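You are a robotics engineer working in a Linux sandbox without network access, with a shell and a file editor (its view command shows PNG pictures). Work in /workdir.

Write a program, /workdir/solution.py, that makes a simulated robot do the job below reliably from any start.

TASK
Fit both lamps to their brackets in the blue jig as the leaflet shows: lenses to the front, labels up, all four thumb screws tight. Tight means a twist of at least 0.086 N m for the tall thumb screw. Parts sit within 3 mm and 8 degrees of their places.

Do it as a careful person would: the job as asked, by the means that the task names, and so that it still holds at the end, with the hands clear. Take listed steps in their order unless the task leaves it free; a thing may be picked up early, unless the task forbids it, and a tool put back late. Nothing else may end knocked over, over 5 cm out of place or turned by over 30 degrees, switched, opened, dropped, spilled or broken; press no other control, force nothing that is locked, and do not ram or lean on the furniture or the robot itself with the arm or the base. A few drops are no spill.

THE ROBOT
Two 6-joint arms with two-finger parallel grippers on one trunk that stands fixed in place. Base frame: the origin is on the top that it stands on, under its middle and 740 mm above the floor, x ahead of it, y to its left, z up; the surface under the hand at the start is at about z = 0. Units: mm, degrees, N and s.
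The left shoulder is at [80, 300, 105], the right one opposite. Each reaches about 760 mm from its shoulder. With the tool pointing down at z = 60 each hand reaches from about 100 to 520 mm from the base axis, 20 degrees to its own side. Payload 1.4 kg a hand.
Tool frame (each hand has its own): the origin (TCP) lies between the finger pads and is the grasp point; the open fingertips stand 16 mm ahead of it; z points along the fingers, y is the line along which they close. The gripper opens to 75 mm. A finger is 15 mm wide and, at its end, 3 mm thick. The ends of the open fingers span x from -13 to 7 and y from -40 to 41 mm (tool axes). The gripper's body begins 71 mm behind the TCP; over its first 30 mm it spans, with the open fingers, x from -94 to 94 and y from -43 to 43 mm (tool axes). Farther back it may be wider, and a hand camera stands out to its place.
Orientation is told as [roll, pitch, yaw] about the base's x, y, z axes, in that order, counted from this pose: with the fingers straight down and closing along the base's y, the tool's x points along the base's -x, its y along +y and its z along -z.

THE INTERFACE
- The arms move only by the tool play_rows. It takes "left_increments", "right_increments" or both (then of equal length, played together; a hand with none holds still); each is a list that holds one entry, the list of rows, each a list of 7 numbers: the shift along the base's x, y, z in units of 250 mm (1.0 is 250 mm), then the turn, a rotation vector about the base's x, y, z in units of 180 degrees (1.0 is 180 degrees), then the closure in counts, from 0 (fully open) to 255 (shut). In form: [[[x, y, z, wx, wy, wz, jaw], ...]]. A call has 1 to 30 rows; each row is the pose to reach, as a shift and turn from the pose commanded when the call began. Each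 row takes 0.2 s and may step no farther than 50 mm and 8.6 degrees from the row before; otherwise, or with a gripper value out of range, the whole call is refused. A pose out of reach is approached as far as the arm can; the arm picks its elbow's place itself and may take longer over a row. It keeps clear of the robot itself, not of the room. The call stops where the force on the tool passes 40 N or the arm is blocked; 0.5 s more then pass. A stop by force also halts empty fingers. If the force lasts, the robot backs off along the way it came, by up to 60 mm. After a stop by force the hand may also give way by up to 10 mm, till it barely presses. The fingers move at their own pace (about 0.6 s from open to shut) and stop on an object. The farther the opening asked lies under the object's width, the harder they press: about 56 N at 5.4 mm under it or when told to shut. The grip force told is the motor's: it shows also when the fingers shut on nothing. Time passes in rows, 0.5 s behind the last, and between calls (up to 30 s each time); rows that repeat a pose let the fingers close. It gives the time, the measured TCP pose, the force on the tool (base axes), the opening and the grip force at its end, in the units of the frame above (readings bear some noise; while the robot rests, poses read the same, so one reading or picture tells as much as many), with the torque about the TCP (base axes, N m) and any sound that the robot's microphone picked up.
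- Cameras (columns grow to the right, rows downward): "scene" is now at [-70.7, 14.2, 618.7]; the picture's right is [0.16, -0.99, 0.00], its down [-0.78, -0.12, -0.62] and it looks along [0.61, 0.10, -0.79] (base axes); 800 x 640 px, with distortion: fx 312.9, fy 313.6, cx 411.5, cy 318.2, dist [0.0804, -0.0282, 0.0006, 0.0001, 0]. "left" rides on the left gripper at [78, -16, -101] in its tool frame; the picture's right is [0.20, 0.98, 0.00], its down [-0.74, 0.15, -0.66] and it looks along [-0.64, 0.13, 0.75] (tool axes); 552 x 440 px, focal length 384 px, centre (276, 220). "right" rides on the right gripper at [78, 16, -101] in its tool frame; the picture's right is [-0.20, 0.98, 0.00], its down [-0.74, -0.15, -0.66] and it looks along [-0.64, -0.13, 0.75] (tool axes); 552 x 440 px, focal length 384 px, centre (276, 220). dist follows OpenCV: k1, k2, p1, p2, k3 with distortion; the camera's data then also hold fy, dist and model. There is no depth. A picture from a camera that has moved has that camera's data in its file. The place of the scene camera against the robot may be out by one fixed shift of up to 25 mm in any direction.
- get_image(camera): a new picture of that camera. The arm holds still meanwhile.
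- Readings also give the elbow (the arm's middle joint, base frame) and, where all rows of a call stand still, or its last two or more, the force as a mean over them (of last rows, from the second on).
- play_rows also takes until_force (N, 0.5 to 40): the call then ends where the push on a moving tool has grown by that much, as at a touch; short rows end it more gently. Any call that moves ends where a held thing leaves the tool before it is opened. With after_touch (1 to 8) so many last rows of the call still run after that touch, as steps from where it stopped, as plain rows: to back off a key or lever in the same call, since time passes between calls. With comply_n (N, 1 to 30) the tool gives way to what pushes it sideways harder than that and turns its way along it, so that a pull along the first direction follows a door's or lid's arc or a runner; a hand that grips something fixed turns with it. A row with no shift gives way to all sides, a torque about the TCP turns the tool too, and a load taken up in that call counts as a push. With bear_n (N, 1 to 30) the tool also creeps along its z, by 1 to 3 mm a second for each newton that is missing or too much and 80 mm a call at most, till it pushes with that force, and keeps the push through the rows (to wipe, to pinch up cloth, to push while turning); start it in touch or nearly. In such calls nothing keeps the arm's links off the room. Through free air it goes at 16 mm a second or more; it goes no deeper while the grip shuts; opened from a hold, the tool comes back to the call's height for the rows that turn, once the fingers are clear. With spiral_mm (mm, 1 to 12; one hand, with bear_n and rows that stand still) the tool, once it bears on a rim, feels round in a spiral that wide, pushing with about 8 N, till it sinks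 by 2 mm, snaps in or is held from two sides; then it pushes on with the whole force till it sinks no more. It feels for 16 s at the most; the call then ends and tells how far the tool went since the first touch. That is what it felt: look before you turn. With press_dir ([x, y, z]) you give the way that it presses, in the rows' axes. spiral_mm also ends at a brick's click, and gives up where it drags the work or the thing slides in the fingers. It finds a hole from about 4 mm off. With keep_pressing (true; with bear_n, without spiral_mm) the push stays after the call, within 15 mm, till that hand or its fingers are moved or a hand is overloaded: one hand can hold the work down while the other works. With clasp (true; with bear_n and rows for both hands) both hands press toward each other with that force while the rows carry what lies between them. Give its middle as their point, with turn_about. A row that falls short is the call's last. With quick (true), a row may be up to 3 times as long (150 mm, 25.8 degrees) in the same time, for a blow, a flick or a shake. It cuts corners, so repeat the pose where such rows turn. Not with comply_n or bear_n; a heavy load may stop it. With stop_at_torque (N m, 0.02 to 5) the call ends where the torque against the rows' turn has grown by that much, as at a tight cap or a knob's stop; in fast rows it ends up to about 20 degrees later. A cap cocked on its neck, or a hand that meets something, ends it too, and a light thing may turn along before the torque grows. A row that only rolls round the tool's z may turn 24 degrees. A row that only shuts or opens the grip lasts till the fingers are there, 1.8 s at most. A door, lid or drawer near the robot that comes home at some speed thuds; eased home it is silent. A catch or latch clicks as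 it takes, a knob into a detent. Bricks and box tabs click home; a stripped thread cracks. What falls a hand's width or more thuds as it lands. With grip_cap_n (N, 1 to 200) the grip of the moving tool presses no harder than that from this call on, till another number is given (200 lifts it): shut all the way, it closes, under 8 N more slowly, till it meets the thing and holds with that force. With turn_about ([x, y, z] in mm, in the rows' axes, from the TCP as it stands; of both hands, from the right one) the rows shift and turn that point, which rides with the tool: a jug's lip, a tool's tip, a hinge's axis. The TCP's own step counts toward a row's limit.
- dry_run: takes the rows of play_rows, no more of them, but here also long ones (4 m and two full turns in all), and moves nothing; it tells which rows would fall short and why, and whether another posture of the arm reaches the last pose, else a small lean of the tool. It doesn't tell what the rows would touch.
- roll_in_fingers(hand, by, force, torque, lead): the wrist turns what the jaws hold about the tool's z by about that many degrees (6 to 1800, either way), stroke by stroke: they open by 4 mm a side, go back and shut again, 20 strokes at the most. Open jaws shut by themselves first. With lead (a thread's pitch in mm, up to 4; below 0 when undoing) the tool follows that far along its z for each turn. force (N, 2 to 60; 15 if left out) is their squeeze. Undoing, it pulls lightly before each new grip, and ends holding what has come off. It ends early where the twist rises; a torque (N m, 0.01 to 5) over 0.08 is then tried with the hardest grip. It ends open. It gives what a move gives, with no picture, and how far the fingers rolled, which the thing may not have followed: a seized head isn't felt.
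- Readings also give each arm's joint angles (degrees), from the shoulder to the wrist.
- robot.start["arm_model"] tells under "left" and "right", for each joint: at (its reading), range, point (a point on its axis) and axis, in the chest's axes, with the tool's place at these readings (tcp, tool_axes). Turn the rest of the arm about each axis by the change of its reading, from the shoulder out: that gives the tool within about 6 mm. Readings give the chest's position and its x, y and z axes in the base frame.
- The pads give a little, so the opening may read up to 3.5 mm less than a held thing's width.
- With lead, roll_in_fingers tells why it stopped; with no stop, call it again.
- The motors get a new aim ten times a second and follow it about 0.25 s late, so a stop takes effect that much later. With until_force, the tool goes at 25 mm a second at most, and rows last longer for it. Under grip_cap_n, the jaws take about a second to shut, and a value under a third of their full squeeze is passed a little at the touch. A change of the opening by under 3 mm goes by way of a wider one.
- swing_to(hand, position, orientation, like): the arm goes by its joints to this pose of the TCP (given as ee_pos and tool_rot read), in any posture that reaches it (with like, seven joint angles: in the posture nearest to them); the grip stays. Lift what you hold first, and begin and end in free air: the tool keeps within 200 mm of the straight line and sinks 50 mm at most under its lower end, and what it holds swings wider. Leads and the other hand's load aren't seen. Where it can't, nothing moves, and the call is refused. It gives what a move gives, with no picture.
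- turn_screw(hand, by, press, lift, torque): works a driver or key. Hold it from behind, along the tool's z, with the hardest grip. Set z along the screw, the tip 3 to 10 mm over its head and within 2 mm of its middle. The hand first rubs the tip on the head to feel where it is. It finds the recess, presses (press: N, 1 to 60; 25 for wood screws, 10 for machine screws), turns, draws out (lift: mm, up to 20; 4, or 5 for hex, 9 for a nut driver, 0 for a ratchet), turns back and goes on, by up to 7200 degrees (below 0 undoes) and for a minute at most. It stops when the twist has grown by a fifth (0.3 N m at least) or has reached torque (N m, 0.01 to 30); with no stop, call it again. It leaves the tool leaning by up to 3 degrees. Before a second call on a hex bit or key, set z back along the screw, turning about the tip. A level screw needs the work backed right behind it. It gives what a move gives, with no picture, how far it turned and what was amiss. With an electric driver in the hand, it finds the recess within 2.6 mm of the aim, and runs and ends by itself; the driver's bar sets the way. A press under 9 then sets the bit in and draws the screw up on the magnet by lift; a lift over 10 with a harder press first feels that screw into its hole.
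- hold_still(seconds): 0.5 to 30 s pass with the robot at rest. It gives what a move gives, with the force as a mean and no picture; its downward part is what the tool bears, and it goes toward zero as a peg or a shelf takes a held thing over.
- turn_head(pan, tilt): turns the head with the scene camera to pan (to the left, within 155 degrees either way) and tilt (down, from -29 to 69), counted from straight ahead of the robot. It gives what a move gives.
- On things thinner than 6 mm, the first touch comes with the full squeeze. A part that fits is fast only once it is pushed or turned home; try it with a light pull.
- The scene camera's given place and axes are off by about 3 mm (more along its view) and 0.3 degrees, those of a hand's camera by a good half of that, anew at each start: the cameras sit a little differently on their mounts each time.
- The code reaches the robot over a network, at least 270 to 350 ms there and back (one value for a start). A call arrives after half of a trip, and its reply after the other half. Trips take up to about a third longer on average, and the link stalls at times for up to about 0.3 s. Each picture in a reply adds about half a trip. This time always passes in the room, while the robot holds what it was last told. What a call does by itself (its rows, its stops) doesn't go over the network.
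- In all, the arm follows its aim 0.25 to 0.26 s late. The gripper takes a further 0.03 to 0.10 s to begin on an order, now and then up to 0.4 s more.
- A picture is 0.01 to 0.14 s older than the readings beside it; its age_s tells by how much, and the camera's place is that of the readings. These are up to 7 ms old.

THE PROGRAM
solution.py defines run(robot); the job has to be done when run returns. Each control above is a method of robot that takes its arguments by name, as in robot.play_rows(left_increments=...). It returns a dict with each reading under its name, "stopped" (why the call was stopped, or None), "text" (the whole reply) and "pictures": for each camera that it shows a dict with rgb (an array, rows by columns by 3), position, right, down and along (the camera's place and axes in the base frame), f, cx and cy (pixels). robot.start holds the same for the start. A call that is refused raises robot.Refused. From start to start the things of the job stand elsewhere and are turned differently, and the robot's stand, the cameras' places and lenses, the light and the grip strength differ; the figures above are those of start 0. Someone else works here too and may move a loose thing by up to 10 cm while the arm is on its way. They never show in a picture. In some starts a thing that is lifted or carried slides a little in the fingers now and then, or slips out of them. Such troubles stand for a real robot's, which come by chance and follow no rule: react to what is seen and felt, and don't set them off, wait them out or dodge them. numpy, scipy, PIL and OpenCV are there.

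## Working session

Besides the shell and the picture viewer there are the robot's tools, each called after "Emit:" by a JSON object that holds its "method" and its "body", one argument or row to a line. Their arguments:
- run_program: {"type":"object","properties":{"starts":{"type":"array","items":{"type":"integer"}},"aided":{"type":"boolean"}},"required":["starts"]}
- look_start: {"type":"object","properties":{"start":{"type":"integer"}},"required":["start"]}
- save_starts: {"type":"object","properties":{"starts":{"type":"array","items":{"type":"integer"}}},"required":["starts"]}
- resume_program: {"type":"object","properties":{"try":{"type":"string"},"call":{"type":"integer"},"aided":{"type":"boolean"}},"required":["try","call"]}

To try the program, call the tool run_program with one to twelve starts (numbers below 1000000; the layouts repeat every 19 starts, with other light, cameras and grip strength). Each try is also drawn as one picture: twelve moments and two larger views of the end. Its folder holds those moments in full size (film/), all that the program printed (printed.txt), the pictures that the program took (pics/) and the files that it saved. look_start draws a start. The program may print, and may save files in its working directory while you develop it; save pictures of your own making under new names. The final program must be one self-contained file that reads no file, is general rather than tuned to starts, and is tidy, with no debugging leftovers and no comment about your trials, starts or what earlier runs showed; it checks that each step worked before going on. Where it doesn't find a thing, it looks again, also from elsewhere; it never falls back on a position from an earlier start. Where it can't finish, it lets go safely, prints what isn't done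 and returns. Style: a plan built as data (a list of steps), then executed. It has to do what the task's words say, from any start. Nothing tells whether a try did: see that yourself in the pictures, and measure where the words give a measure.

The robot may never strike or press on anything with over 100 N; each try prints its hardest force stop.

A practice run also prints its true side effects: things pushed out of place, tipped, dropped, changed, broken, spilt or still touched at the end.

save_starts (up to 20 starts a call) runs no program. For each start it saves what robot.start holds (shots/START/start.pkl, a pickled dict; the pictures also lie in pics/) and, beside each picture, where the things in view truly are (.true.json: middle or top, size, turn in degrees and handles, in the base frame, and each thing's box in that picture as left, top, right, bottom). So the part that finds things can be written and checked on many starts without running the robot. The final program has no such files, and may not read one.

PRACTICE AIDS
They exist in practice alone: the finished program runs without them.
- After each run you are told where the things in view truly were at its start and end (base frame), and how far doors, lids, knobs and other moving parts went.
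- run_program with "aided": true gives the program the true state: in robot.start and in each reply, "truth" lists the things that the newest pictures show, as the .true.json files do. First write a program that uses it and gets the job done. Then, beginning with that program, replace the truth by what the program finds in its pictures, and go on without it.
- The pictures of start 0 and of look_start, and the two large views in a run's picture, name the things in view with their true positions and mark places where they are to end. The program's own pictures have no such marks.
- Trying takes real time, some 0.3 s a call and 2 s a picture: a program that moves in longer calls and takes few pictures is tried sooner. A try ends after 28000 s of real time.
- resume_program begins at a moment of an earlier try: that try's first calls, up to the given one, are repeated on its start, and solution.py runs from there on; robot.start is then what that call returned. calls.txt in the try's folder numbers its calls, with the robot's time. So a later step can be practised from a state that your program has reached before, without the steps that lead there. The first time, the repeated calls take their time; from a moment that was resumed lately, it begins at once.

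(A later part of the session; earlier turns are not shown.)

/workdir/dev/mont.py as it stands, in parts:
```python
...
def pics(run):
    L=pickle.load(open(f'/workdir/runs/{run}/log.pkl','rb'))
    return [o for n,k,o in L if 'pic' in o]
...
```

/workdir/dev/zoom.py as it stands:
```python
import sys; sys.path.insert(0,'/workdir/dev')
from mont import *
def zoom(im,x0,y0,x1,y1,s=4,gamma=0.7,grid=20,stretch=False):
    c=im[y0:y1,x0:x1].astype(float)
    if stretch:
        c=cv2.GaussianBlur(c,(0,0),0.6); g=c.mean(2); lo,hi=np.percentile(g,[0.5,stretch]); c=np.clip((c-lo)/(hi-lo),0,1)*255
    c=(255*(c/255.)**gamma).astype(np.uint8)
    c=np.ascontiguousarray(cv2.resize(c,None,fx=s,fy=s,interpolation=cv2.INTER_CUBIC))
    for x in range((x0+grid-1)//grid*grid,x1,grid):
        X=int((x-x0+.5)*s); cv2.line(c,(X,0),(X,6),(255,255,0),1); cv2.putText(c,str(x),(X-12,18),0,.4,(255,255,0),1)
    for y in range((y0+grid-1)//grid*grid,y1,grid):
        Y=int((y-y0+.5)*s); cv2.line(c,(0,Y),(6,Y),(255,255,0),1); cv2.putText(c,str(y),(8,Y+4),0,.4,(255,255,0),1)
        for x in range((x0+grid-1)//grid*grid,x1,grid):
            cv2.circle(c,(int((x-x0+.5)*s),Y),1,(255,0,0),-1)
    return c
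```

```bash
cd /workdir; cat dev/lib.py dev/base.py dev/mot.py dev/e4.py dev/mont.py
```

```text
import sys,glob,pickle,json
sys.path.insert(0,'/workdir/dev')
from mont import mont,pics
from zoom import zoom
import numpy as np
np.set_printoptions(precision=2,suppress=True,linewidth=170)
for f in sorted(glob.glob('/workdir/src/[a-z]_*.py')): exec(compile(open(f).read(),f,'exec'))
def draw(v,items,s=2,crop=None,gamma=.6):
    x0,y0,x1,y1=crop or (0,0,*v.rgb.shape[1::-1])
    im=cv2.resize((255*(v.rgb[y0:y1,x0:x1]/255.)**gamma).astype(np.uint8),None,fx=s,fy=s,interpolation=cv2.INTER_CUBIC)
    for j,(sh,T) in enumerate(items):
        E=Edges(v,sh,T,2,[o for k,o in enumerate(items) if k!=j])
        for u in (E.pixels-[x0,y0]+.5)*s-.5: cv2.circle(im,(int(round(u[0])),int(round(u[1]))),1 if s>1 else 0,[(255,0,0),(255,255,0),(255,0,255),(0,255,255)][j%4],-1)
    return im
def around(v,sh,T,pad=12,size=None):
    u=v.pixels(apply(T,sh.corners)); c=(u.min(0)+u.max(0))/2; r=size/2 if size else (u.max(0)-u.min(0)).max()/2+pad
    H,W=v.rgb.shape[:2]
    return int(max(c[0]-r,0)),int(max(c[1]-r,0)),int(min(c[0]+r,W)),int(min(c[1]+r,H))
def pp(par): return {k:round(float(x),2) for k,x in par.items()}
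def bundle(obs,fn,par,free,widths,psig={},tied=None):
    "obs: list of dict(view,pose,guess,doubt,others)"
    par=dict(par); p0=dict(par); n=len(free)
    for w in widths:
        sh=fn(par); dV=[]
        for a in free:
            q=dict(par); q[a]+=.01; dV.append((fn(q,True)-sh.corners)/.01)
        H=np.diag([1/psig.get(a,1.5)**2 for a in free]); b=H@np.array([par[a]-p0[a] for a in free]); keep=[]
        for o in obs:
            E=Edges(o['view'],sh,o['pose'],2.5*w+1,o.get('others',()))
            if len(E.points)<10: o['share']=0; continue
            r,wt,J=E.match(o['pose'],w); o['share']=wt[E.signed].mean()/.87; o['n']=len(r); wt=wt/(w*w)*(o['share']>.35)
            G=J[:,:3]@o['pose'][:3,:3]; i,j=sh.ends[E.edge].T
            Jp=np.array([((d[i]*(1-E.along)+d[j]*E.along)*G).sum(1) for d in dV]).T
            P=inv(o['doubt']); A=inv(J.T@(J*wt[:,None])+P); B=Jp.T@(J*wt[:,None]); g=J.T@(wt*r)+P@gap(o['pose'],o['guess'])
            H=H+Jp.T@(Jp*wt[:,None])-B@A@B.T; b=b+Jp.T@(wt*r)-B@A@g; keep.append((o,A,B,g))
        x=-np.linalg.solve(H,b)
        for a,d in zip(free,x): par[a]+=d
        for o,A,B,g in keep: o['pose']=nudged(o['pose'],-A@(g+B.T@x))
    print('sd',dict(zip(free,np.sqrt(np.diag(inv(H))).round(2).tolist())))
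    return par
def shp(tone,solids,marks,raw): return np.vstack(solids+[m for m,_ in marks]) if raw else Shape(tone,solids,marks)
import numpy as np, cv2, pickle, json
from scipy.spatial.transform import Rotation as Rot
from scipy.optimize import least_squares
np.set_printoptions(precision=2, suppress=True, linewidth=160)
R0 = np.diag([-1.0, 1.0, -1.0])
def unit(v):
    v=np.asarray(v,float); return v/np.linalg.norm(v)
def rv(v): return Rot.from_rotvec(np.asarray(v,float)).as_matrix()
def logr(R): return Rot.from_matrix(R).as_rotvec()
def rpy(r,p,y): return Rot.from_euler('xyz',[r,p,y],degrees=True).as_matrix()@R0
def to_rpy(R): return Rot.from_matrix(R@R0).as_euler('xyz',degrees=True)
def rz(d): return rv([0,0,np.radians(d)])
def ry(d): return rv([0,np.radians(d),0])
def rx(d): return rv([np.radians(d),0,0])
class Kin:
    IDX=[0,1,3,4,5,6]
    def __init__(s,start,hand):
        m=start['arm_model'][hand]; c=np.array(start['chest position'])
        s.at=np.array(m['at'])[s.IDX]; s.rng=np.array(m['range'])[s.IDX]
        s.pt=np.array(m['point'])[s.IDX]+c; s.ax=np.array([unit(m['axis'][i]) for i in s.IDX])
        s.tcp=np.array(m['tcp'])+c
        u,_,vt=np.linalg.svd(np.array(m['tool_axes']).T); s.R=u@vt
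    def fk(s,q,full=False):
        R=np.eye(3); t=np.zeros(3); A=[];P=[]
        for i in range(6):
            A.append(R@s.ax[i]);P.append(R@s.pt[i]+t)
            Ri=cv2.Rodrigues(s.ax[i]*np.radians(q[i]-s.at[i]))[0]
            t=t+R@(s.pt[i]-Ri@s.pt[i]); R=R@Ri
        p=R@s.tcp+t
        if full: return p,R@s.R,np.array(A),np.array(P)
        return p,R@s.R
    def jac(s,q):
        p,R,A,P=s.fk(q,True)
        return np.vstack([np.cross(A,p-P).T,A.T])
    def ik(s,p,R,q0,margin=0,w=200):
        def f(q):
            a,B=s.fk(q); return np.r_[a-p,w*logr(B@R.T)]
        def J(q):
            j=s.jac(q)*np.pi/180; j[3:]*=w; return j
        lo,hi=s.rng[:,0]+margin,s.rng[:,1]-margin
        r=least_squares(f,np.clip(q0,lo+1e-3,hi-1e-3),J,bounds=(lo,hi),max_nfev=60)
        return r.x,np.linalg.norm(r.fun[:3]),np.degrees(np.linalg.norm(r.fun[3:])/w)
CAM={'left':(np.array([78,-16,-101.]),np.array([[.2,.98,0],[-.74,.15,-.66],[-.64,.13,.75]]).T),
     'right':(np.array([78,16,-101.]),np.array([[-.2,.98,0],[-.74,-.15,-.66],[-.64,-.13,.75]]).T)}
LOG=[]
class Bot:
    def __init__(s,robot):
        s.r=robot; s.last=robot.start; s.jaw={'left':0,'right':0}
        s.kin={h:Kin(robot.start,h) for h in s.jaw} if 'arm_model' in robot.start else None
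        s.n=0
    def call(s,name,**kw):
        out=getattr(s.r,name)(**kw)
        if 'left_ee_pos' in out: s.last=out
        LOG.append((name,kw,{k:v for k,v in out.items() if k!='pictures'}))
        return out
    def pose(s,h): return np.array(s.last[h+'_ee_pos']), rpy(*s.last[h+'_tool_rot'])
    def q(s,h): return np.array(s.last[h+'_joint angles'])[Kin.IDX]
    def rows(s,h,rows,**kw):
        return s.call('play_rows',**{h+'_increments':[[list(map(float,r)) for r in rows]]},**kw)
    def by(s,h,d,w=(0,0,0),step=35,astep=7,hold=0,**kw):
        d=np.array(d,float); w=np.array(w,float)
        n=max(1,int(np.ceil(max(np.linalg.norm(d)/step,np.degrees(np.linalg.norm(w))/astep))))
        k=int(np.ceil(n/(30-hold))); n=int(np.ceil(n/k))
        for _ in range(k):
            rows=[np.r_[d/k*(i+1)/n/250,w/k*(i+1)/n/np.pi,s.jaw[h]] for i in range(n)]
            o=s.rows(h,rows+[rows[-1]]*hold,**kw)
            if o['stopped']: print('  stopped:',o['stopped']); break
        return o
    def to(s,h,p,R=None,fix=1,**kw):
        for i in range(1+fix):
            a,B=s.pose(h)
            if R is None: R=B
            o=s.by(h,np.array(p)-a,logr(R@B.T),**kw)
            if o['stopped']: break
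        return o
    def swing(s,h,p,R,like=None):
        kw={} if like is None else {'like':[float(v) for v in np.insert(like,2,0)]}
        return s.call('swing_to',hand=h,position=[float(v) for v in p],orientation=[float(v) for v in to_rpy(R)],**kw)
    def grip(s,h,jaw,**kw):
        s.jaw[h]=jaw; return s.rows(h,[[0]*6+[jaw]],**kw)
    def pic(s,cam,tag=''):
        o=s.call('get_image',camera=cam); c=o['pictures'][cam]
        LOG[-1][2]['pic']=c; LOG[-1][2]['tag']=tag; LOG[-1][2]['state']={k:v for k,v in s.last.items() if k!='pictures'}
        return c
    def show(s,h,tag=''):
        l=s.last; print(tag,'t',l['t'],l[h+'_ee_pos'],l[h+'_tool_rot'],'F',l[h+'_wrist_force'],'T',l[h+'_ft_torque'],'open',l[h+'_opening'],l[h+'_gripper_force'],'q',s.q(h),l['stopped'])
def dump():
    pickle.dump(LOG,open('log.pkl','wb'))
B=np.array([.37,1.25,1.0,1.0,1.0,.7]); SG=np.array([1,1,-1,1,1,1])
def run(robot):
    b=Bot(robot); rng=np.random.default_rng(0); h='right'; k=b.kin[h]
    try:
        for p,R in (([300,-100,150],rpy(0,-20,45)),([440,-80,150],rpy(60,0,0))):
            b.to(h,[330,-200,190],rpy(0,-15,0),fix=0)
            b.swing(h,p,R); C=[np.array(p,float),R]
            q0,e,a=k.ik(C[0],R,b.q(h))
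            def now(): return k.ik(*b.pose(h),b.q(h))[0]
            def play(Q):
                T=[k.fk(q) for q in Q]
                b.rows(h,[np.r_[(a-C[0])/250,logr(r@C[1].T)/np.pi,0] for a,r in T]); C[:]=T[-1]
            for trial in range(6):
              for mode in ('sign','dith','dith2','pulse'):
                goal=q0+rng.uniform(-2.5,2.5,6); q=now(); c=goal+B*np.sign(goal-q)
                play([q+(c-q)*f for f in (.33,.66,1,1)]); errs=[now()-goal]; bias=np.zeros(6); gain=np.ones(6)*.8
                for it in range(4):
                    q=now(); d=goal-q
                    if mode=='sign':
                        c=np.where(abs(d)>.1,goal+np.sign(d)*B*gain,q); play([c,c])
                        gain=gain+.2*(abs(now()-q)<.3*abs(d))
                    elif mode=='pulse':
                        c=np.where(abs(d)>.08,goal+np.sign(d)*B*(gain+.4),q); play([q,c,q,q])
                        gain=gain+.25*(abs(now()-q)<.3*abs(d))
                    else:
                        if it: bias+=d*.8
                        A=np.linspace(1.9,.7,16) *(-1)**np.arange(16) if mode=='dith' else np.repeat(np.linspace(1.5,.6,10)*(-1)**np.arange(10),2)
                        play([goal+bias]+[goal+bias+a*B*SG for a in A]+[goal+bias])
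                    errs.append(now()-goal)
                b.call('hold_still',seconds=3); errs.append(now()-goal)
                LOG[-1][2].update(mode=mode,errs=np.array(errs),J=k.jac(goal))
    finally:
        dump()
import sys,pickle,numpy as np,cv2
def pics(run):
    L=pickle.load(open(f'/workdir/runs/{run}/log.pkl','rb'))
    return [o for n,k,o in L if 'pic' in o]
def mont(ims,path='/tmp/a.png',cols=3,gamma=0.6,labels=None,scale=1):
    out=[]
    for i,im in enumerate(ims):
        im=(255*(im/255.)**gamma).astype(np.uint8)
        if scale!=1: im=cv2.resize(im,None,fx=scale,fy=scale,interpolation=cv2.INTER_CUBIC if scale>1 else cv2.INTER_AREA)
        im=np.ascontiguousarray(im)
        if labels: cv2.putText(im,str(labels[i]),(4,16),0,0.55,(255,255,0),1)
        out.append(im)
    h=max(i.shape[0] for i in out); w=max(i.shape[1] for i in out)
    cols=min(cols,len(out)); W=np.zeros((h*((len(out)+cols-1)//cols),w*cols,3),np.uint8)
    for i,im in enumerate(out): W[i//cols*h:i//cols*h+im.shape[0],i%cols*w:i%cols*w+im.shape[1]]=im
    cv2.imwrite(path,W[...,::-1])
if __name__=='__main__':
    P=pics(sys.argv[1]); idx=eval(sys.argv[2]) if len(sys.argv)>2 else range(len(P))
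    mont([P[i]['pic']['rgb'] for i in idx],labels=[f"{i} {P[i]['tag']}" for i in idx],cols=int(sys.argv[3]) if len(sys.argv)>3 else 3,scale=float(sys.argv[4]) if len(sys.argv)>4 else 1)
```

```bash
cd /workdir; cat dev/ba2.py | head -60; echo ------; cat dev/ba8.py | head -70; echo -----; cat dev/vis.py | sed -n 1,200p | grep -n -A40 "FSEC=" | head -90
```

```text
from vis import *
from mont import *
P=pics('002_start6')
par=dict(xf=-30,xb=36,w=48,t=10,sx=13,si=44.5,sh=8.7,sj=40,sk=3,fx1=-26.6,fw=23.4,fh=23.8,fx2=-23,fh2=17.5,fx3=-20,fh3=13,fx4=-16,fh4=8,bx0=17.1,bx1=29.2,bh0=16,bh1=17.4,bx2=15,bh2=10,px1=35,pi=15.4,ph0=26.8,ph1=31.1,
 qx0=-20,qx1=26,qw=22,qh=-40,gx0=-55,gx1=200,gw=55,gt=6)
def nest(p):
    g=type('o',(),p)
    stop=prism([(g.w,0),(g.w,g.sh),(g.si,g.sh),(g.sj,g.sk),(g.sj,0)],0,-g.sx,g.sx)
    post=prism([(g.bx1,0),(g.xb,0),(g.xb,g.ph1),(g.px1,g.ph1),(g.bx1,g.ph0)],1,g.pi,g.fw)
    return [box(g.xf,g.xb,-g.w,g.w,-g.t,0),stop,stop*MY,
      prism([(g.xf,0),(g.xf,g.fh),(g.fx1,g.fh),(g.fx2,g.fh2),(g.fx2,0)],1,-g.fw,g.fw),
      prism([(g.fx2,0),(g.fx2,g.fh3),(g.fx3,g.fh3),(g.fx4,g.fh4),(g.fx4,0)],1,-g.fw,g.fw),
      prism([(g.bx1,0),(g.bx1,g.bh1),(g.bx0,g.bh0),(g.bx2,g.bh2),(g.bx2,0)],1,-g.fw,g.fw),post,post*MY,
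      box(g.qx0,g.qx1,-g.qw,g.qw,g.qh,-g.t)]
def jig(p):
    n=nest(p); return n+[a+[140,0,0] for a in n]+[box(p['gx0'],p['gx1'],-p['gw'],p['gw'],p['qh']-p['gt'],p['qh'])]
X0={3:[-2.78,-5.89,3.71,-7.83,.42,4.2],4:[-.98,-13.86,-2.51,-9.62,.32,4.83],5:[-4.76,-6.18,-.7,-8.65,2.02,4.29],13:[-9.45,-4.83,-7.3,3.77,-7.46,.91]}
views={i:View(P[i]['pic']) for i in X0}; poses={}
for i,x in X0.items():
    v=views[i]; x=np.array(x); R=(rv(x[3:]/200)@v.R).T; poses[i]=(R,R@(np.array([298,20,50])-v.p-x[:3]))
if __name__=='__main__':
    m=Model(jig(par))
    mont([draw(views[i],m,*poses[i],s=2,crop=(30,0,430,330)) for i in X0],cols=2,gamma=1)
------
from lib import *
import vis,base
s0=pickle.load(open('../shots/6/start.pkl','rb')); K={h:base.Kin(s0,h) for h in SIDE}
def T4(R,t): T=np.eye(4); T[:3,:3]=R; T[:3,3]=t; return T
M={h:vis.mount(s0['pictures'][h],s0,h) for h in K}
off={'left':[1.45,.01,.15,-1.14,2.07,1.1],'right':[-.32,.44,.49,.74,1.2,-1.14]}
V=[]
for run in ('002_start6','003_start6','004_start6'):
  for i,o in enumerate(pics(run)):
    if o['tag']=='scene' or 'dist' in o['pic']: continue
    v=View(o['pic']); st=o['state']; h=min(K,key=lambda h:norm(v.pose[:3,3]-st[h+'_ee_pos']))
    p,R=K[h].fk(np.array(st[h+'_joint angles'])[K[h].IDX]+off[h])
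    v.blocked=vis.handmask(vis.View(o['pic']),*M[h],st[h+'_opening']); v.pose=T4(R,p)@inv(T4(*M[h])); v.tag=(run[:3],i,o['tag']); v.hand=h; v.st=st; v.M=T4(*M[h]); V.append(v)
O=lambda p:type('o',(),p)
BR=dict(w=38,t=1.6,d=14.5,d1=12.6,z1=20,d2=8.8,z2=28,d3=7,z3=36,r=10,h=46.5,sl0=11,sl1=30,sw=2.6)
def bracket(p,raw=False):
    g=O(p); ear=lambda o:prism(o,1,g.w-g.t,g.w); tr=lambda a,z,b,y:[(a,z),(-a,z),(-b,y),(b,y)]
    return shp('dark',[box(-g.d,g.d,-g.w,g.w,0,g.t)]+both_sides(ear(tr(g.d,0,g.d1,g.z1)),ear(tr(g.d1,g.z1,g.d2,g.z2)),ear(tr(g.d2,g.z2,g.d3,g.z3)),ear(tr(g.d3,g.z3,g.d3,g.h)),ear(circle(g.r)+[0,g.h])),[],raw)
LA=dict(xf=-21,w=32.5,h=33.3,r=9,x1=2,x2=16,w2=30.5,h2=31.3,x3=23.5,w3=25,h3=26,r3=9,by=34.5,br=8.5,bz=22,bt=3,ir=3.6,iz=0,lx=0,la=6,lb=14.5,ex=-17,ep=12.7,eq=12.7,es=2,ww=26.5,wh=27.3,wr=5,cx=32,ix=0)
def lamp(p,raw=False):
    g=O(p); body=np.vstack([flat(rounded(a,b,r),0,x) for x,a,b,r in((g.xf,g.w,g.h,g.r),(g.x1,g.w,g.h,g.r),(g.x2,g.w2,g.h2,g.r),(g.x3,g.w3,g.h3,g.r3))])
    boss=prism(np.vstack([circle(g.br,12),circle(g.bt,6)+[0,g.bz]]),1,-g.by,g.by)
    marks=[(flat(oblong(g.la,g.lb)+[g.lx,0],2,g.h),Z)]+[(flat(circle(g.ir,12)+[g.ix,g.iz],1,s*g.by),s*Y) for s in(1,-1)]
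    marks+=[(flat(oblong(g.es,g.es)+[i*g.ep,j*g.eq],0,g.ex),-X) for i in(-1,0,1) for j in (-1,0,1) if 0]+[(flat(rounded(g.ww,g.wh,g.wr),0,g.xf),-X)]
    return shp('dark',[body,boss],marks,raw)
def gather(sh,places,maxd=330,minn=120):
    obs=[]
    for v in V:
        if v.tag[0]=='004': continue
        for P in places:
            G=inv(v.pose)@P
            if G[2,3]<60 or norm(G[:3,3])>maxd: continue
            oth=[(JIG,inv(v.pose)@JP)]+[(s,inv(v.pose)@Q) for s,Q in ALL if norm(Q-P)>1]
            if len(Edges(v,sh,G,2,oth).points)<minn: continue
            D=spread(2,.7); f=Fit(v,sh,G,D,8,oth)
            obs.append(dict(view=v,pose=f.pose,guess=G,doubt=spread(2,.5),others=oth,s0=f.share,P=P))
    return obs
import ba2
jp=pickle.load(open('/tmp/ba6.pkl','rb'))[0]
def jig(p,raw=False):
    n=ba2.nest(p)[:8]; return shp('blue',n+[a+[p['sp'],0,0] for a in n],[],raw)
JIG=jig(jp); JP=shift(300.6,16.4,60)@turn(Z,-.85)
BP=[shift(204,114,0)@turn(Z,60),shift(295,261,0)@turn(Z,30)]
LP=[shift(398,157,33.3)@turn(Z,41)@shift(-6,0,0),shift(433,304,33.3)@turn(Z,-7)@shift(-6,0,0)]
ALL=[(bracket(BR),P) for P in BP]+[(lamp(LA),P) for P in LP]
if __name__=='__main__':
    ims=[]
    for fn,par,pl,fix in((bracket,BR,BP,'w '),(lamp,LA,LP,'h ex ep eq es cx ix')):
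        obs=gather(fn(par),pl); par=bundle(obs,fn,par,[k for k in par if k not in fix.split()],[3,3,2.5,2,2,1.5,1.5,1.2,1,1,.8,.8,.8,.8]); print(pp(par))
        for o in obs: print(o['view'].tag,o['n'],round(o['s0'],2),round(o['share'],2),gap(o['view'].pose@o['pose'],o['P']))
        obs.sort(key=lambda o:o['pose'][2,3]); sh=fn(par)
        ims+=[draw(o['view'],[(sh,o['pose'])],2,around(o['view'],sh,o['pose'],size=220),.45) for o in obs[:4]]
    mont(ims,cols=4,gamma=1)
-----
110:FSEC=[(16,-5.1,5.5,0,2.7),(4.7,-15.2,6.1,-.15,4.3),(-10.4,-28.6,5.7,.55,7.1),(-57,-65.2,7.4,2.6,24.5)]
111-def fingers(op):
112-    S=[box(a,b,i+op/2,o+op/2,z,z)[::2] for z,a,b,i,o in FSEC]
113-    f=[np.vstack(S[k:k+2]) for k in range(3)]
114-    return f+[a*MY for a in f]
115-def render(v,solids,R,t,grow=0):
116-    m=np.zeros(v.rgb.shape[:2],np.uint8)
117-    for S in solids:
118-        Y=S@R.T+t; Y=Y[Y[:,2]>10]
119-        if len(Y)>2: cv2.fillConvexPoly(m,cv2.convexHull((np.clip(v.proj(Y),-3000,3000)*8).astype(np.int32)),1,shift=3)
120-    if grow: m=cv2.dilate(m,np.ones((2*grow+1,)*2,np.uint8))
121-    return m>0
122-def handmask(v,R,t,op,grow=4):
123-    b=box(-70,12,op/2,op/2+30,-75,-56)
124-    return render(v,fingers(op)+[b,b*MY,box(-90,14,-50,50,-90,-62)],R,t,grow)
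125-def blueness(img): return (img[...,2]-.5*img[...,0]-.5*img[...,1])/(img.sum(2)+30)
126-def slide(v,solids,R,t,score,reach):
127-    "turn the camera so that the drawn solids cover the best part of score"
128-    k=2; r=reach//k; m=render(v,solids,R,t)[::k,::k].astype(np.float32)
129-    s=cv2.copyMakeBorder(score[::k,::k].astype(np.float32),r,r,r,r,cv2.BORDER_CONSTANT,value=0)
130-    c=cv2.matchTemplate(s,m,cv2.TM_CCORR); j,i=np.unravel_index(c.argmax(),c.shape)
131-    y,x=np.nonzero(m); a=np.array([x.mean(),y.mean()])*k; d0,d1=unit(v.ray(a)),unit(v.ray(a+np.array([i-r,j-r])*k))
132-    Q=rv(np.cross(d0,d1)); return Q@R,Q@t
133-def mount(c,s,h):
134-    v,R,t=toolcam(c,s,h); mask=np.zeros((440,552),bool); mask[345:]=True; best=None
135-    for d in ([0,0,0],[3,0,0],[-3,0,0]):
136-        poses={0:(R,t+d)}
137-        _,st=bundle({0:v},poses,lambda p,i:fingers(s[h+'_opening']),{},[],[14,14,10,8,6,4,3,2,2],masks={0:mask},prior={0:(R,t,1.5,.002)},sil_only=True,step=1)
138-        if best is None or st[0][0]>best[0]: best=(st[0][0],poses[0])
139-    return best[1]
```

View /workdir/start0/pics/000_scene.png

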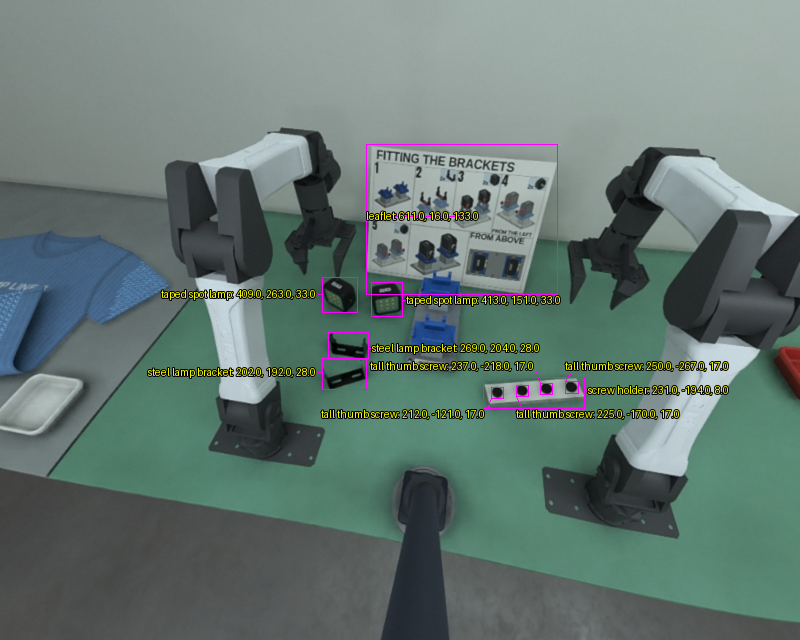

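```bash
cd /workdir; ls shots/6 shots/6/pics; cat shots/6/pics/*scene.true.json | head -c 5000; ls runs/003_start6 runs/003_start6/*| head -50
```

```text
shots/6:
pics
start.pkl

shots/6/pics:
000_left.json
000_left.png
000_left.true.json
000_right.json
000_right.png
000_right.true.json
000_scene.json
000_scene.png
000_scene.true.json
{"time_s": 0.0, "things": [{"name": "steel lamp bracket", "centre": [204.0, 114.0, 28.0], "size": [76.0, 29.0, 56.0], "yaw": -30.0, "tilt": 0, "foot_top_z": [0.0, 57.0], "box": [374, 317, 411, 360]}, {"name": "taped spot lamp", "centre": [398.0, 157.0, 33.0], "size": [69.0, 67.0, 54.0], "yaw": -49.0, "tilt": 90, "foot_top_z": [0.0, 67.0], "box": [378, 241, 412, 280]}, {"name": "steel lamp bracket", "centre": [295.0, 261.0, 28.0], "size": [76.0, 29.0, 56.0], "yaw": -60.0, "tilt": 0, "foot_top_z": [0.0, 57.0], "box": [315, 274, 357, 305]}, {"name": "taped spot lamp", "centre": [433.0, 304.0, 33.0], "size": [69.0, 67.0, 54.0], "yaw": -97.0, "tilt": 90, "foot_top_z": [0.0, 67.0], "box": [316, 220, 353, 257]}, {"name": "tall thumb screw", "centre": [204.0, -250.0, 17.0], "size": [21.0, 21.0, 17.0], "yaw": -74.0, "tilt": 0, "foot_top_z": [8.0, 25.0], "box": [575, 370, 589, 382]}, {"name": "tall thumb screw", "centre": [190.0, -202.0, 17.0], "size": [21.0, 21.0, 17.0], "yaw": -74.0, "tilt": 0, "foot_top_z": [8.0, 25.0], "box": [548, 371, 562, 384]}, {"name": "tall thumb screw", "centre": [177.0, -154.0, 17.0], "size": [21.0, 21.0, 17.0], "yaw": -74.0, "tilt": 0, "foot_top_z": [8.0, 25.0], "box": [522, 373, 535, 386]}, {"name": "tall thumb screw", "centre": [380.0, -156.0, 9.0], "size": [21.0, 21.0, 17.0], "yaw": -161.0, "tilt": 0, "foot_top_z": [0.0, 17.0], "box": [525, 289, 536, 299]}, {"name": "leaflet", "centre": [616.0, 135.0, 133.0], "size":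 [420.0, 193.0, 265.0], "yaw": -92.0, "tilt": 0, "foot_top_z": [0.0, 265.0], "box": [333, 65, 539, 247]}, {"name": "screw holder", "centre": [183.0, -178.0, 8.0], "size": [190.0, 40.0, 16.0], "yaw": -74.0, "tilt": 0, "foot_top_z": [0.0, 16.0], "box": [486, 365, 596, 396]}]}runs/003_start6/calls.txt
runs/003_start6/film.png
runs/003_start6/log.pkl
runs/003_start6/printed.txt
runs/003_start6/solution.py

runs/003_start6:
calls.txt
film
film.png
log.pkl
pics
printed.txt
solution.py

runs/003_start6/film:
00_0s.png
01_18s.png
02_43s.png
03_58s.png
04_77s.png
05_102s.png
06_122s.png
07_152s.png
08_182s.png
09_195s.png
10_233s.png
11_270s.png

runs/003_start6/pics:
000_left.json
000_left.png
000_right.json
000_right.png
000_scene.json
000_scene.png
008_left.json
008_left.png
011_left.json
011_left.png
015_left.json
015_left.png
018_left.json
018_left.png
022_left.json
022_left.png
025_right.json
025_right.png
029_right.json
029_right.png
```

```bash
cd /workdir/dev; python -c "
from mont import *
for r in ('002_start6','003_start6','004_start6'):
    P=pics(r); print(r,[(i,p['tag']) for i,p in enumerate(P)])
"; python mont.py 002_start6 "range(0,16)" 4 0.7
```

```text
002_start6 [(0, 'screw'), (1, 'screw2'), (2, 'holder'), (3, 'nestR'), (4, 'nestR2'), (5, 'nestR3'), (6, 'leaf'), (7, 'lamp'), (8, 'lampside'), (9, 'lampside2'), (10, 'br'), (11, 'br2'), (12, 'br3'), (13, 'nestL'), (14, 'nestL2')]
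003_start6 [(0, 'jaw0'), (1, 'jaw90'), (2, 'jaw170'), (3, 'jaw255'), (4, 'jaw0'), (5, 'jaw0'), (6, 'jaw90'), (7, 'jaw170'), (8, 'jaw255'), (9, 'jaw0'), (10, 'fing'), (11, 'fing'), (12, 'fing'), (13, 'jig'), (14, 'jig'), (15, 'jig'), (16, 'jig'), (17, 'jig'), (18, 'jig'), (19, 'jig'), (20, 'jig'), (21, 'jig'), (22, 'jig'), (23, 'jig'), (24, 'jig'), (25, 'jig'), (26, 'jig'), (27, 'jig'), (28, 'jig'), (29, 'jig'), (30, 'jig'), (31, 'jig'), (32, 'jig'), (33, 'jig'), (34, 'jig'), (35, 'jig'), (36, 'jig'), (37, 'jig'), (38, 'jig'), (39, 'jig'), (40, 'scene'), (41, 'scene'), (42, 'scene')]
004_start6 [(0, 'jig'), (1, 'jig'), (2, 'jig'), (3, 'jig'), (4, 'jig'), (5, 'jig'), (6, 'jig'), (7, 'jig'), (8, 'jig'), (9, 'jig'), (10, 'jig'), (11, 'jig'), (12, 'jig'), (13, 'jig'), (14, 'jig'), (15, 'jig'), (16, 'jig'), (17, 'jig'), (18, 'jig'), (19, 'jig'), (20, 'jig'), (21, 'jig'), (22, 'jig'), (23, 'jig')]Traceback (most recent call last):
  File "/workdir/dev/mont.py", line 19, in <module>
    mont([P[i]['pic']['rgb'] for i in idx],labels=[f"{i} {P[i]['tag']}" for i in idx],cols=int(sys.argv[3]) if len(sys.argv)>3 else 3,scale=float(sys.argv[4]) if len(sys.argv)>4 else 1)
          ~^^^
IndexError: list index out of range
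```

View /tmp/a.png

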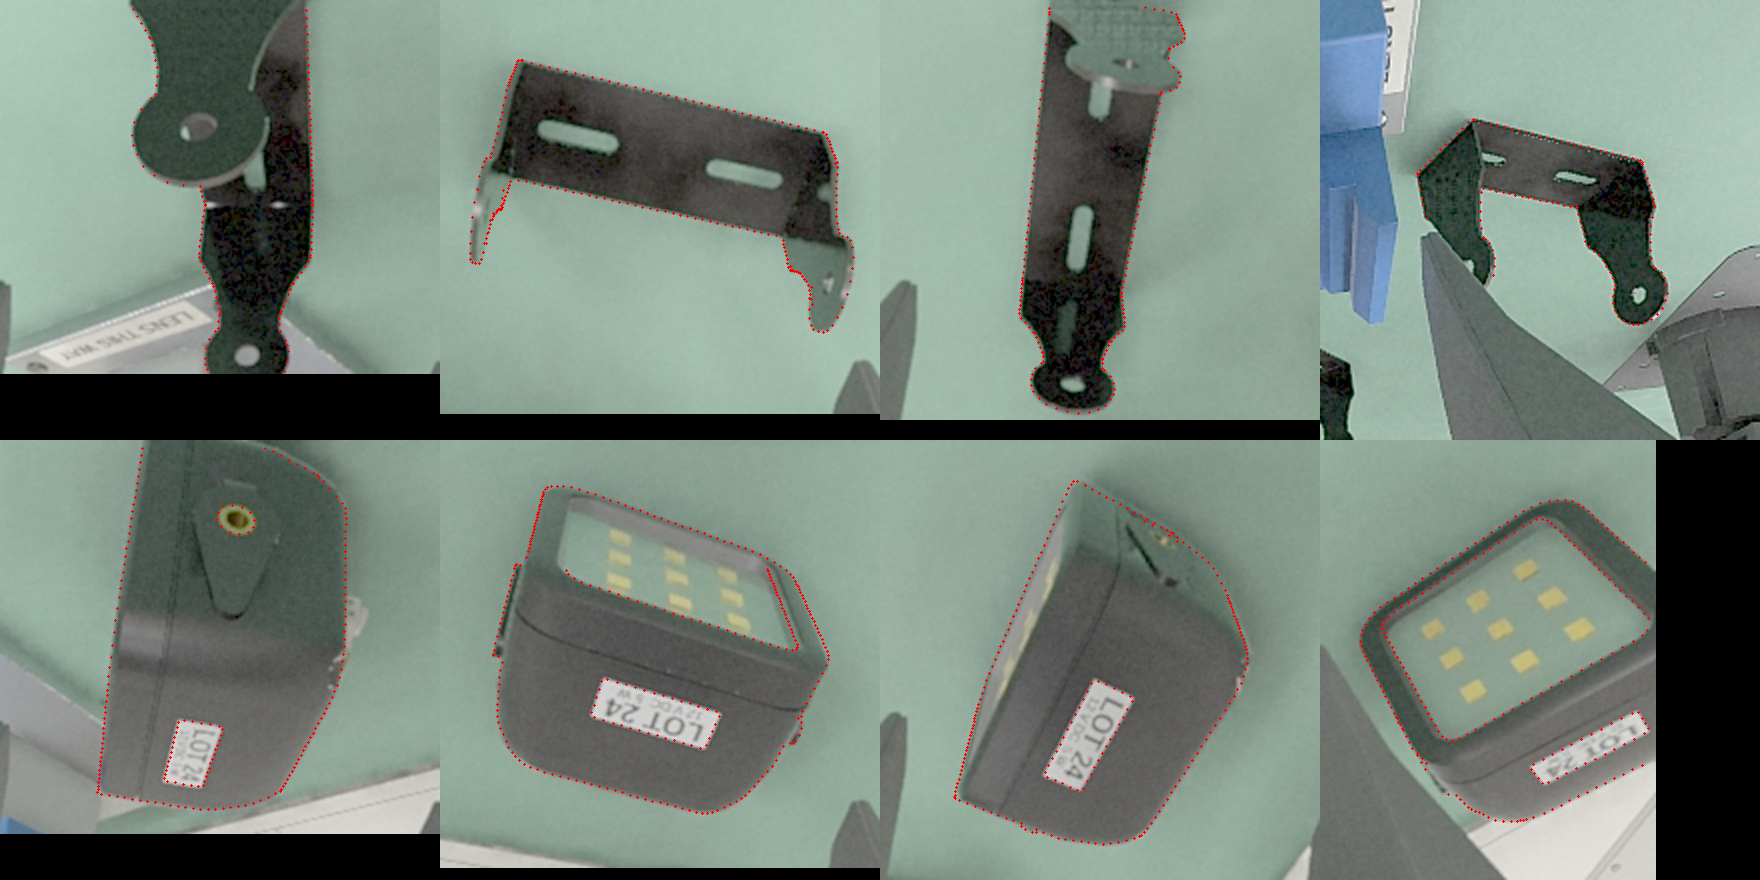

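```bash
cd /workdir/dev; python mont.py 002_start6 "[0,1,2,3,4,5,6,13,14]" 3 1
```

```text
(no output)
```

View /tmp/a.png

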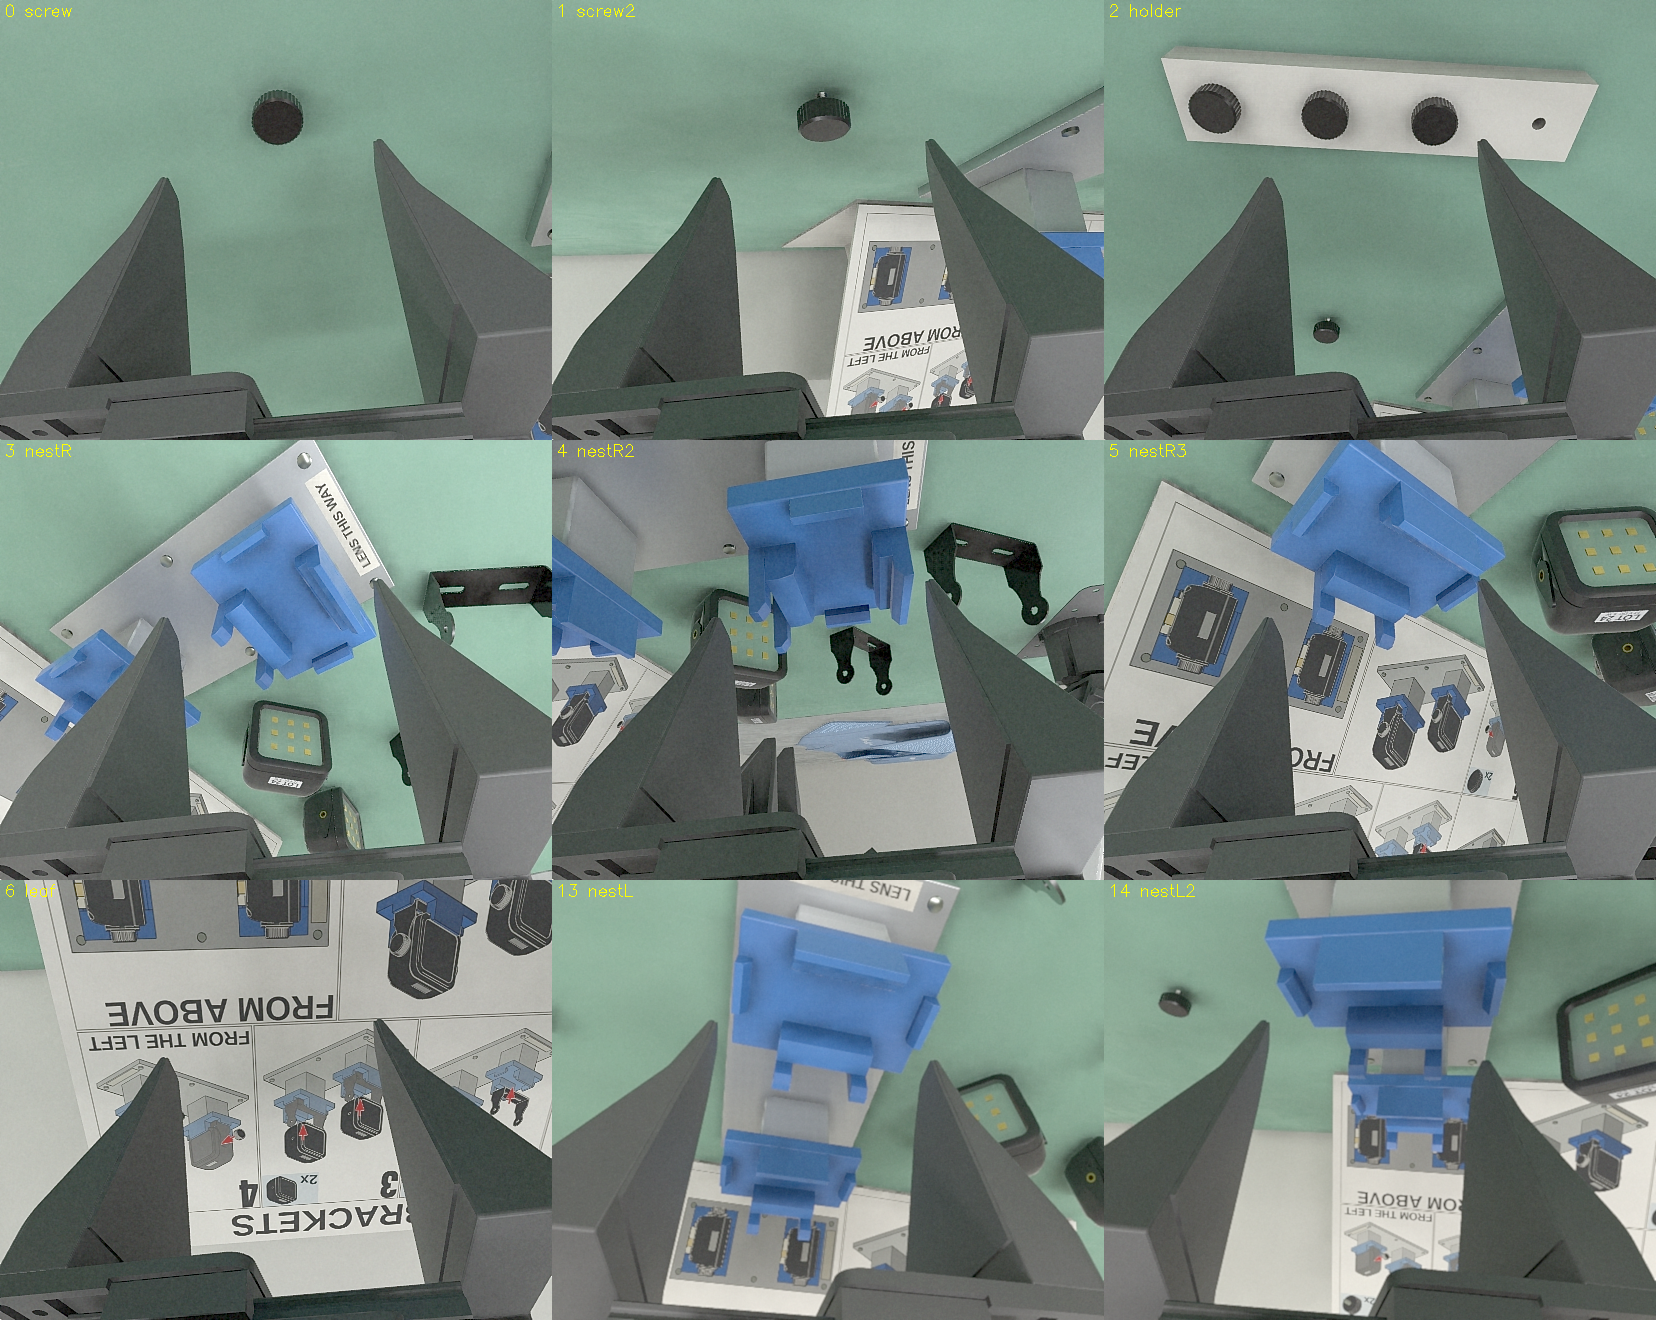

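```bash
cd /workdir; python - <<'E'
import pickle,numpy as np
s=pickle.load(open('shots/6/start.pkl','rb'))
print({k:(v if k not in('pictures','text') else '...') for k,v in s.items()})
print({k:(v if k!='rgb' else v.shape) for k,v in s['pictures']['left'].items()})
print({k:(v if k!='rgb' else v.shape) for k,v in s['pictures']['scene'].items()})
L=pickle.load(open('runs/004_start6/log.pkl','rb'))
seen=set()
for n,k,o in L:
    key=(n,bool(o.get('stopped')))
    if key not in seen: seen.add(key); print('==',n,list(o)); print(o.get('text'))
E
cat runs/005_start6/calls.txt | head -8; ls -la --time-style=full-iso runs/003_start6 runs/003_start6/pics | head -20
```

```text
{'stopped': None, 'text': '...', 't': 0.0, 'left_ee_pos': [397.6, 293.9, 112.7], 'left_tool_rot': [-0.8, 0.6, 0.5], 'left_wrist_force': [-0.9, -0.1, -0.4], 'left_ft_torque': [-0.01, 0.0, 0.03], 'left_opening': 75.1, 'left_gripper_force': 0.1, 'left_joint angles': [0.5, 25.1, 0.0, 76.8, 78.7, 89.2, 1.0], 'left_elbow': [192.1, 298.8, 344.0], 'right_ee_pos': [398.5, -294.6, 120.8], 'right_tool_rot': [0.7, 1.1, -0.4], 'right_wrist_force': [0.2, -0.2, -0.2], 'right_ft_torque': [0.02, -0.02, 0.03], 'right_opening': 75.1, 'right_gripper_force': 0.1, 'right_joint angles': [0.5, 25.9, 0.0, 73.8, 81.4, 89.3, 0.8], 'right_elbow': [194.9, -299.0, 342.1], 'chest position': [0.0, 0.0, 104.9], 'chest axes': [[1.0, 0.0, 0.0], [0.0, 1.0, 0.0], [0.0, 0.0, 1.0]], 'head pan, tilt': [11.9, 59.7], 'pictures': '...', 'arm_model': {'left': {'at': [0.53, 25.05, 0.0, 76.79, 78.71, 89.23, 1.03], 'range': [[-148.0, 173.0], [-88.0, 118.0], [0.0, 0.0], [2.0, 175.0], [-88.0, 88.0], [2.0, 178.0], [-118.0, 118.0]], 'point': [[60.0, 300.0, -40.9], [80.0, 299.8, 0.0], [80.0, 299.8, 0.0], [191.8, 298.8, 239.2], [443.9, 296.4, 247.6], [482.7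, 296.1, 173.3], [442.8, 296.0, 138.3]], 'axis': [[0.0, 0.0, -1.0], [0.0093, 1.0, 0.0], [0.0, 0.0, 0.0], [0.0093, 1.0, 0.0], [0.0093, 1.0, 0.0], [0.9999, -0.0093, -0.0096], [0.0097, 0.0133, 0.9999]], 'slides': [False, False, False, False, False, False, False], 'tcp': [397.6, 293.9, 7.8], 'tool_axes': [[-0.9999, -0.0086, 0.0098], [-0.0088, 0.9999, -0.0132], [-0.0097, -0.0133, -0.9999]]}, 'right': {'at': [0.47, 25.93, 0.0, 73.79, 81.35, 89.26, 0.83], 'range': [[-148.0, 173.0], [-88.0, 118.0], [0.0, 0.0], [2.0, 175.0], [-88.0, 88.0], [2.0, 178.0], [-118.0, 118.0]], 'point': [[60.0, -300.0, -40.9], [80.0, -299.8, 0.0], [80.0, -299.8, 0.0], [195.4, -298.9, 237.5], [447.0, -296.8, 255.3], [485.1, -296.5, 180.6], [445.0, -296.4, 146.0]], 'axis': [[0.0, 0.0, 1.0], [-0.0081, 1.0, 0.0], [0.0, 0.0, 0.0], [-0.0081, 1.0, 0.0], [-0.0081, 1.0, 0.0], [-0.9998, -0.0081, 0.0186], [-0.0187, 0.0128, -0.9997]], 'slides': [False, False, False, False, False, False, False], 'tcp': [398.5, -294.5, 15.9], 'tool_axes': [[-0.9998, 0.0064, 0.0188], [0.0066, 0.9999, 0.0127], [-0.0187, 0.0128, -0.9997]]}}}
{'position': array([320.6, 278. , 214.6]), 'right': array([-0.2112,  0.9774, -0.0113]), 'down': array([0.7439, 0.1681, 0.6468]), 'along': array([ 0.634 ,  0.1281, -0.7626]), 'f': 383.5, 'cx': 276.0, 'cy': 220.0, 'age_s': 0.054, 'rgb': (440, 552, 3)}
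{'position': array([-82.1,  16.4, 607.4]), 'right': array([ 0.2055, -0.9787,  0.    ]), 'down': array([-0.8449, -0.1774, -0.5046]), 'along': array([ 0.4939,  0.1037, -0.8633]), 'f': 317.3, 'cx': 411.5, 'cy': 318.2, 'fy': 318.0, 'dist': array([ 0.0804, -0.0282,  0.0006,  0.0001,  0.    ]), 'model': 'radial', 'age_s': 0.043, 'rgb': (640, 800, 3)}
== play_rows ['stopped', 'text', 't', 'left_ee_pos', 'left_tool_rot', 'left_wrist_force', 'left_ft_torque', 'left_opening', 'left_gripper_force', 'left_joint angles', 'left_elbow', 'right_ee_pos', 'right_tool_rot', 'right_wrist_force', 'right_ft_torque', 'right_opening', 'right_gripper_force', 'right_joint angles', 'right_elbow', "right joints allow a turn about the tool's z of", 'chest position', 'chest axes', 'head pan, tilt']
t: 1.5
left_ee_pos: [397.6, 293.6, 112.7]
left_tool_rot: [-0.8, 0.6, 0.5]
left_wrist_force: [-0.5, -0.3, 0.4]
left_ft_torque: [0.0, -0.01, 0.0]
left_opening: 75.1
left_gripper_force: 0.0
left_joint angles: [0.6, 25.1, 0.0, 76.8, 78.7, 89.2, 1.0]
left_elbow: [192.1, 298.8, 344.0]
right_ee_pos: [329.7, -197.7, 192.4]
right_tool_rot: [0.9, -14.1, 1.7]
right_wrist_force: [3.2, 1.2, 2.7]
right_ft_torque: [-0.03, 0.03, 0.07]
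right_opening: 75.1
right_gripper_force: 0.0
right_joint angles: [20.1, 1.9, 0.0, 86.3, 78.0, 93.5, 17.8]
right_elbow: [87.0, -290.0, 368.9]
right joints allow a turn about the tool's z of: [100.0, -150.0]
chest position: [0.0, 0.0, 104.9]
chest axes: [[1.0, 0.0, 0.0], [0.0, 1.0, 0.0], [0.0, 0.0, 1.0]]
head pan, tilt: [11.9, 59.7]
== swing_to ['stopped', 'text', 't', 'left_ee_pos', 'left_tool_rot', 'left_wrist_force', 'left_ft_torque', 'left_opening', 'left_gripper_force', 'left_joint angles', 'left_elbow', 'right_ee_pos', 'right_tool_rot', 'right_wrist_force', 'right_ft_torque', 'right_opening', 'right_gripper_force', 'right_joint angles', 'right_elbow', 'chest position', 'chest axes', 'head pan, tilt']
t: 2.9
left_ee_pos: [397.6, 293.8, 112.7]
left_tool_rot: [-0.8, 0.6, 0.5]
left_wrist_force: [0.3, 0.2, -0.1]
left_ft_torque: [0.01, 0.0, 0.0]
left_opening: 75.1
left_gripper_force: 0.1
left_joint angles: [0.5, 25.1, 0.0, 76.8, 78.7, 89.2, 1.0]
left_elbow: [192.1, 298.8, 344.0]
right_ee_pos: [290.1, -7.0, 144.1]
right_tool_rot: [0.0, -17.8, 43.9]
right_wrist_force: [-3.1, -3.0, -2.9]
right_ft_torque: [-0.08, 0.03, -0.06]
right_opening: 75.1
right_gripper_force: 0.0
right_joint angles: [52.0, 15.5, 0.0, 82.0, 64.8, 92.5, 7.8]
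right_elbow: [116.0, -227.9, 359.1]
chest position: [0.0, 0.0, 104.9]
chest axes: [[1.0, 0.0001, 0.0], [-0.0001, 1.0, 0.0], [0.0, 0.0, 1.0]]
head pan, tilt: [11.9, 59.7]
== get_image ['stopped', 'text', 'taken', 'pic', 'tag', 'state', 'qc', 'hand']
taken
== hold_still ['stopped', 'text', 't', 'left_ee_pos', 'left_tool_rot', 'left_wrist_force', 'left_mean force', 'left_ft_torque', 'left_opening', 'left_gripper_force', 'left_joint angles', 'left_elbow', 'right_ee_pos', 'right_tool_rot', 'right_wrist_force', 'right_mean force', 'right_ft_torque', 'right_opening', 'right_gripper_force', 'right_joint angles', 'right_elbow', 'chest position', 'chest axes', 'head pan, tilt', 'qc', 'hand', 's']
t: 45.5
left_ee_pos: [397.6, 293.7, 112.7]
left_tool_rot: [-0.8, 0.6, 0.5]
left_wrist_force: [-0.9, -0.6, 0.3]
left_mean force: [-0.04, -0.09, 0.03]
left_ft_torque: [-0.02, 0.01, 0.02]
left_opening: 75.1
left_gripper_force: 0.1
left_joint angles: [0.5, 25.1, 0.0, 76.8, 78.7, 89.2, 1.0]
left_elbow: [192.1, 298.8, 344.0]
right_ee_pos: [296.1, -5.8, 145.4]
right_tool_rot: [-0.8, -18.3, 44.9]
right_wrist_force: [-2.2, -1.8, -2.8]
right_mean force: [-2.24, -2.02, -2.17]
right_ft_torque: [-0.04, 0.03, -0.07]
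right_opening: 75.1
right_gripper_force: 0.1
right_joint angles: [51.8, 16.1, 0.0, 81.1, 64.6, 93.0, 6.5]
right_elbow: [118.2, -227.2, 359.0]
chest position: [0.0, 0.0, 104.9]
chest axes: [[1.0, 0.0, 0.0], [0.0, 1.0, 0.0], [0.0, 0.0, 1.0]]
head pan, tilt: [11.9, 59.7]
1 1.5 s play_rows
2 2.8 s swing_to
3 4.4 s play_rows
4 5.7 s play_rows
5 6.9 s play_rows
6 8.1 s play_rows
7 9.3 s play_rows
8 13.2 s hold_still
runs/003_start6:
total 35336
drwxr-xr-x 4 agent agent     4096 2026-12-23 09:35:43.024808299 +0000 .
drwxr-xr-x 7 agent agent     4096 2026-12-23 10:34:52.644958016 +0000 ..
-rw-r--r-- 1 agent agent     4567 1970-01-01 00:00:00.000000000 +0000 calls.txt
drwxr-xr-x 2 agent agent     4096 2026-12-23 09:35:42.936808295 +0000 film
-rw-r--r-- 1 agent agent  1166445 1970-01-01 00:00:00.000000000 +0000 film.png
-rw-r--r-- 1 agent agent 34976674 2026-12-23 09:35:26.636807608 +0000 log.pkl
drwxr-xr-x 2 agent agent     4096 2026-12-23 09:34:02.862307636 +0000 pics
-rw-r--r-- 1 agent agent      583 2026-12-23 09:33:15.204802064 +0000 printed.txt
-rw-r--r-- 1 agent agent     6509 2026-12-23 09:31:06.826526056 +0000 solution.py

runs/003_start6/pics:
total 17456
drwxr-xr-x 2 agent agent   4096 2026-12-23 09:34:02.862307636 +0000 .
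drwxr-xr-x 4 agent agent   4096 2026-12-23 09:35:43.024808299 +0000 ..
-rw-r--r-- 1 agent agent    195 1970-01-01 00:00:00.000000000 +0000 000_left.json
-rw-r--r-- 1 agent agent 317382 1970-01-01 00:00:00.000000000 +0000 000_left.png
-rw-r--r-- 1 agent agent    195 1970-01-01 00:00:00.000000000 +0000 000_right.json
-rw-r--r-- 1 agent agent 340622 1970-01-01 00:00:00.000000000 +0000 000_right.png
```

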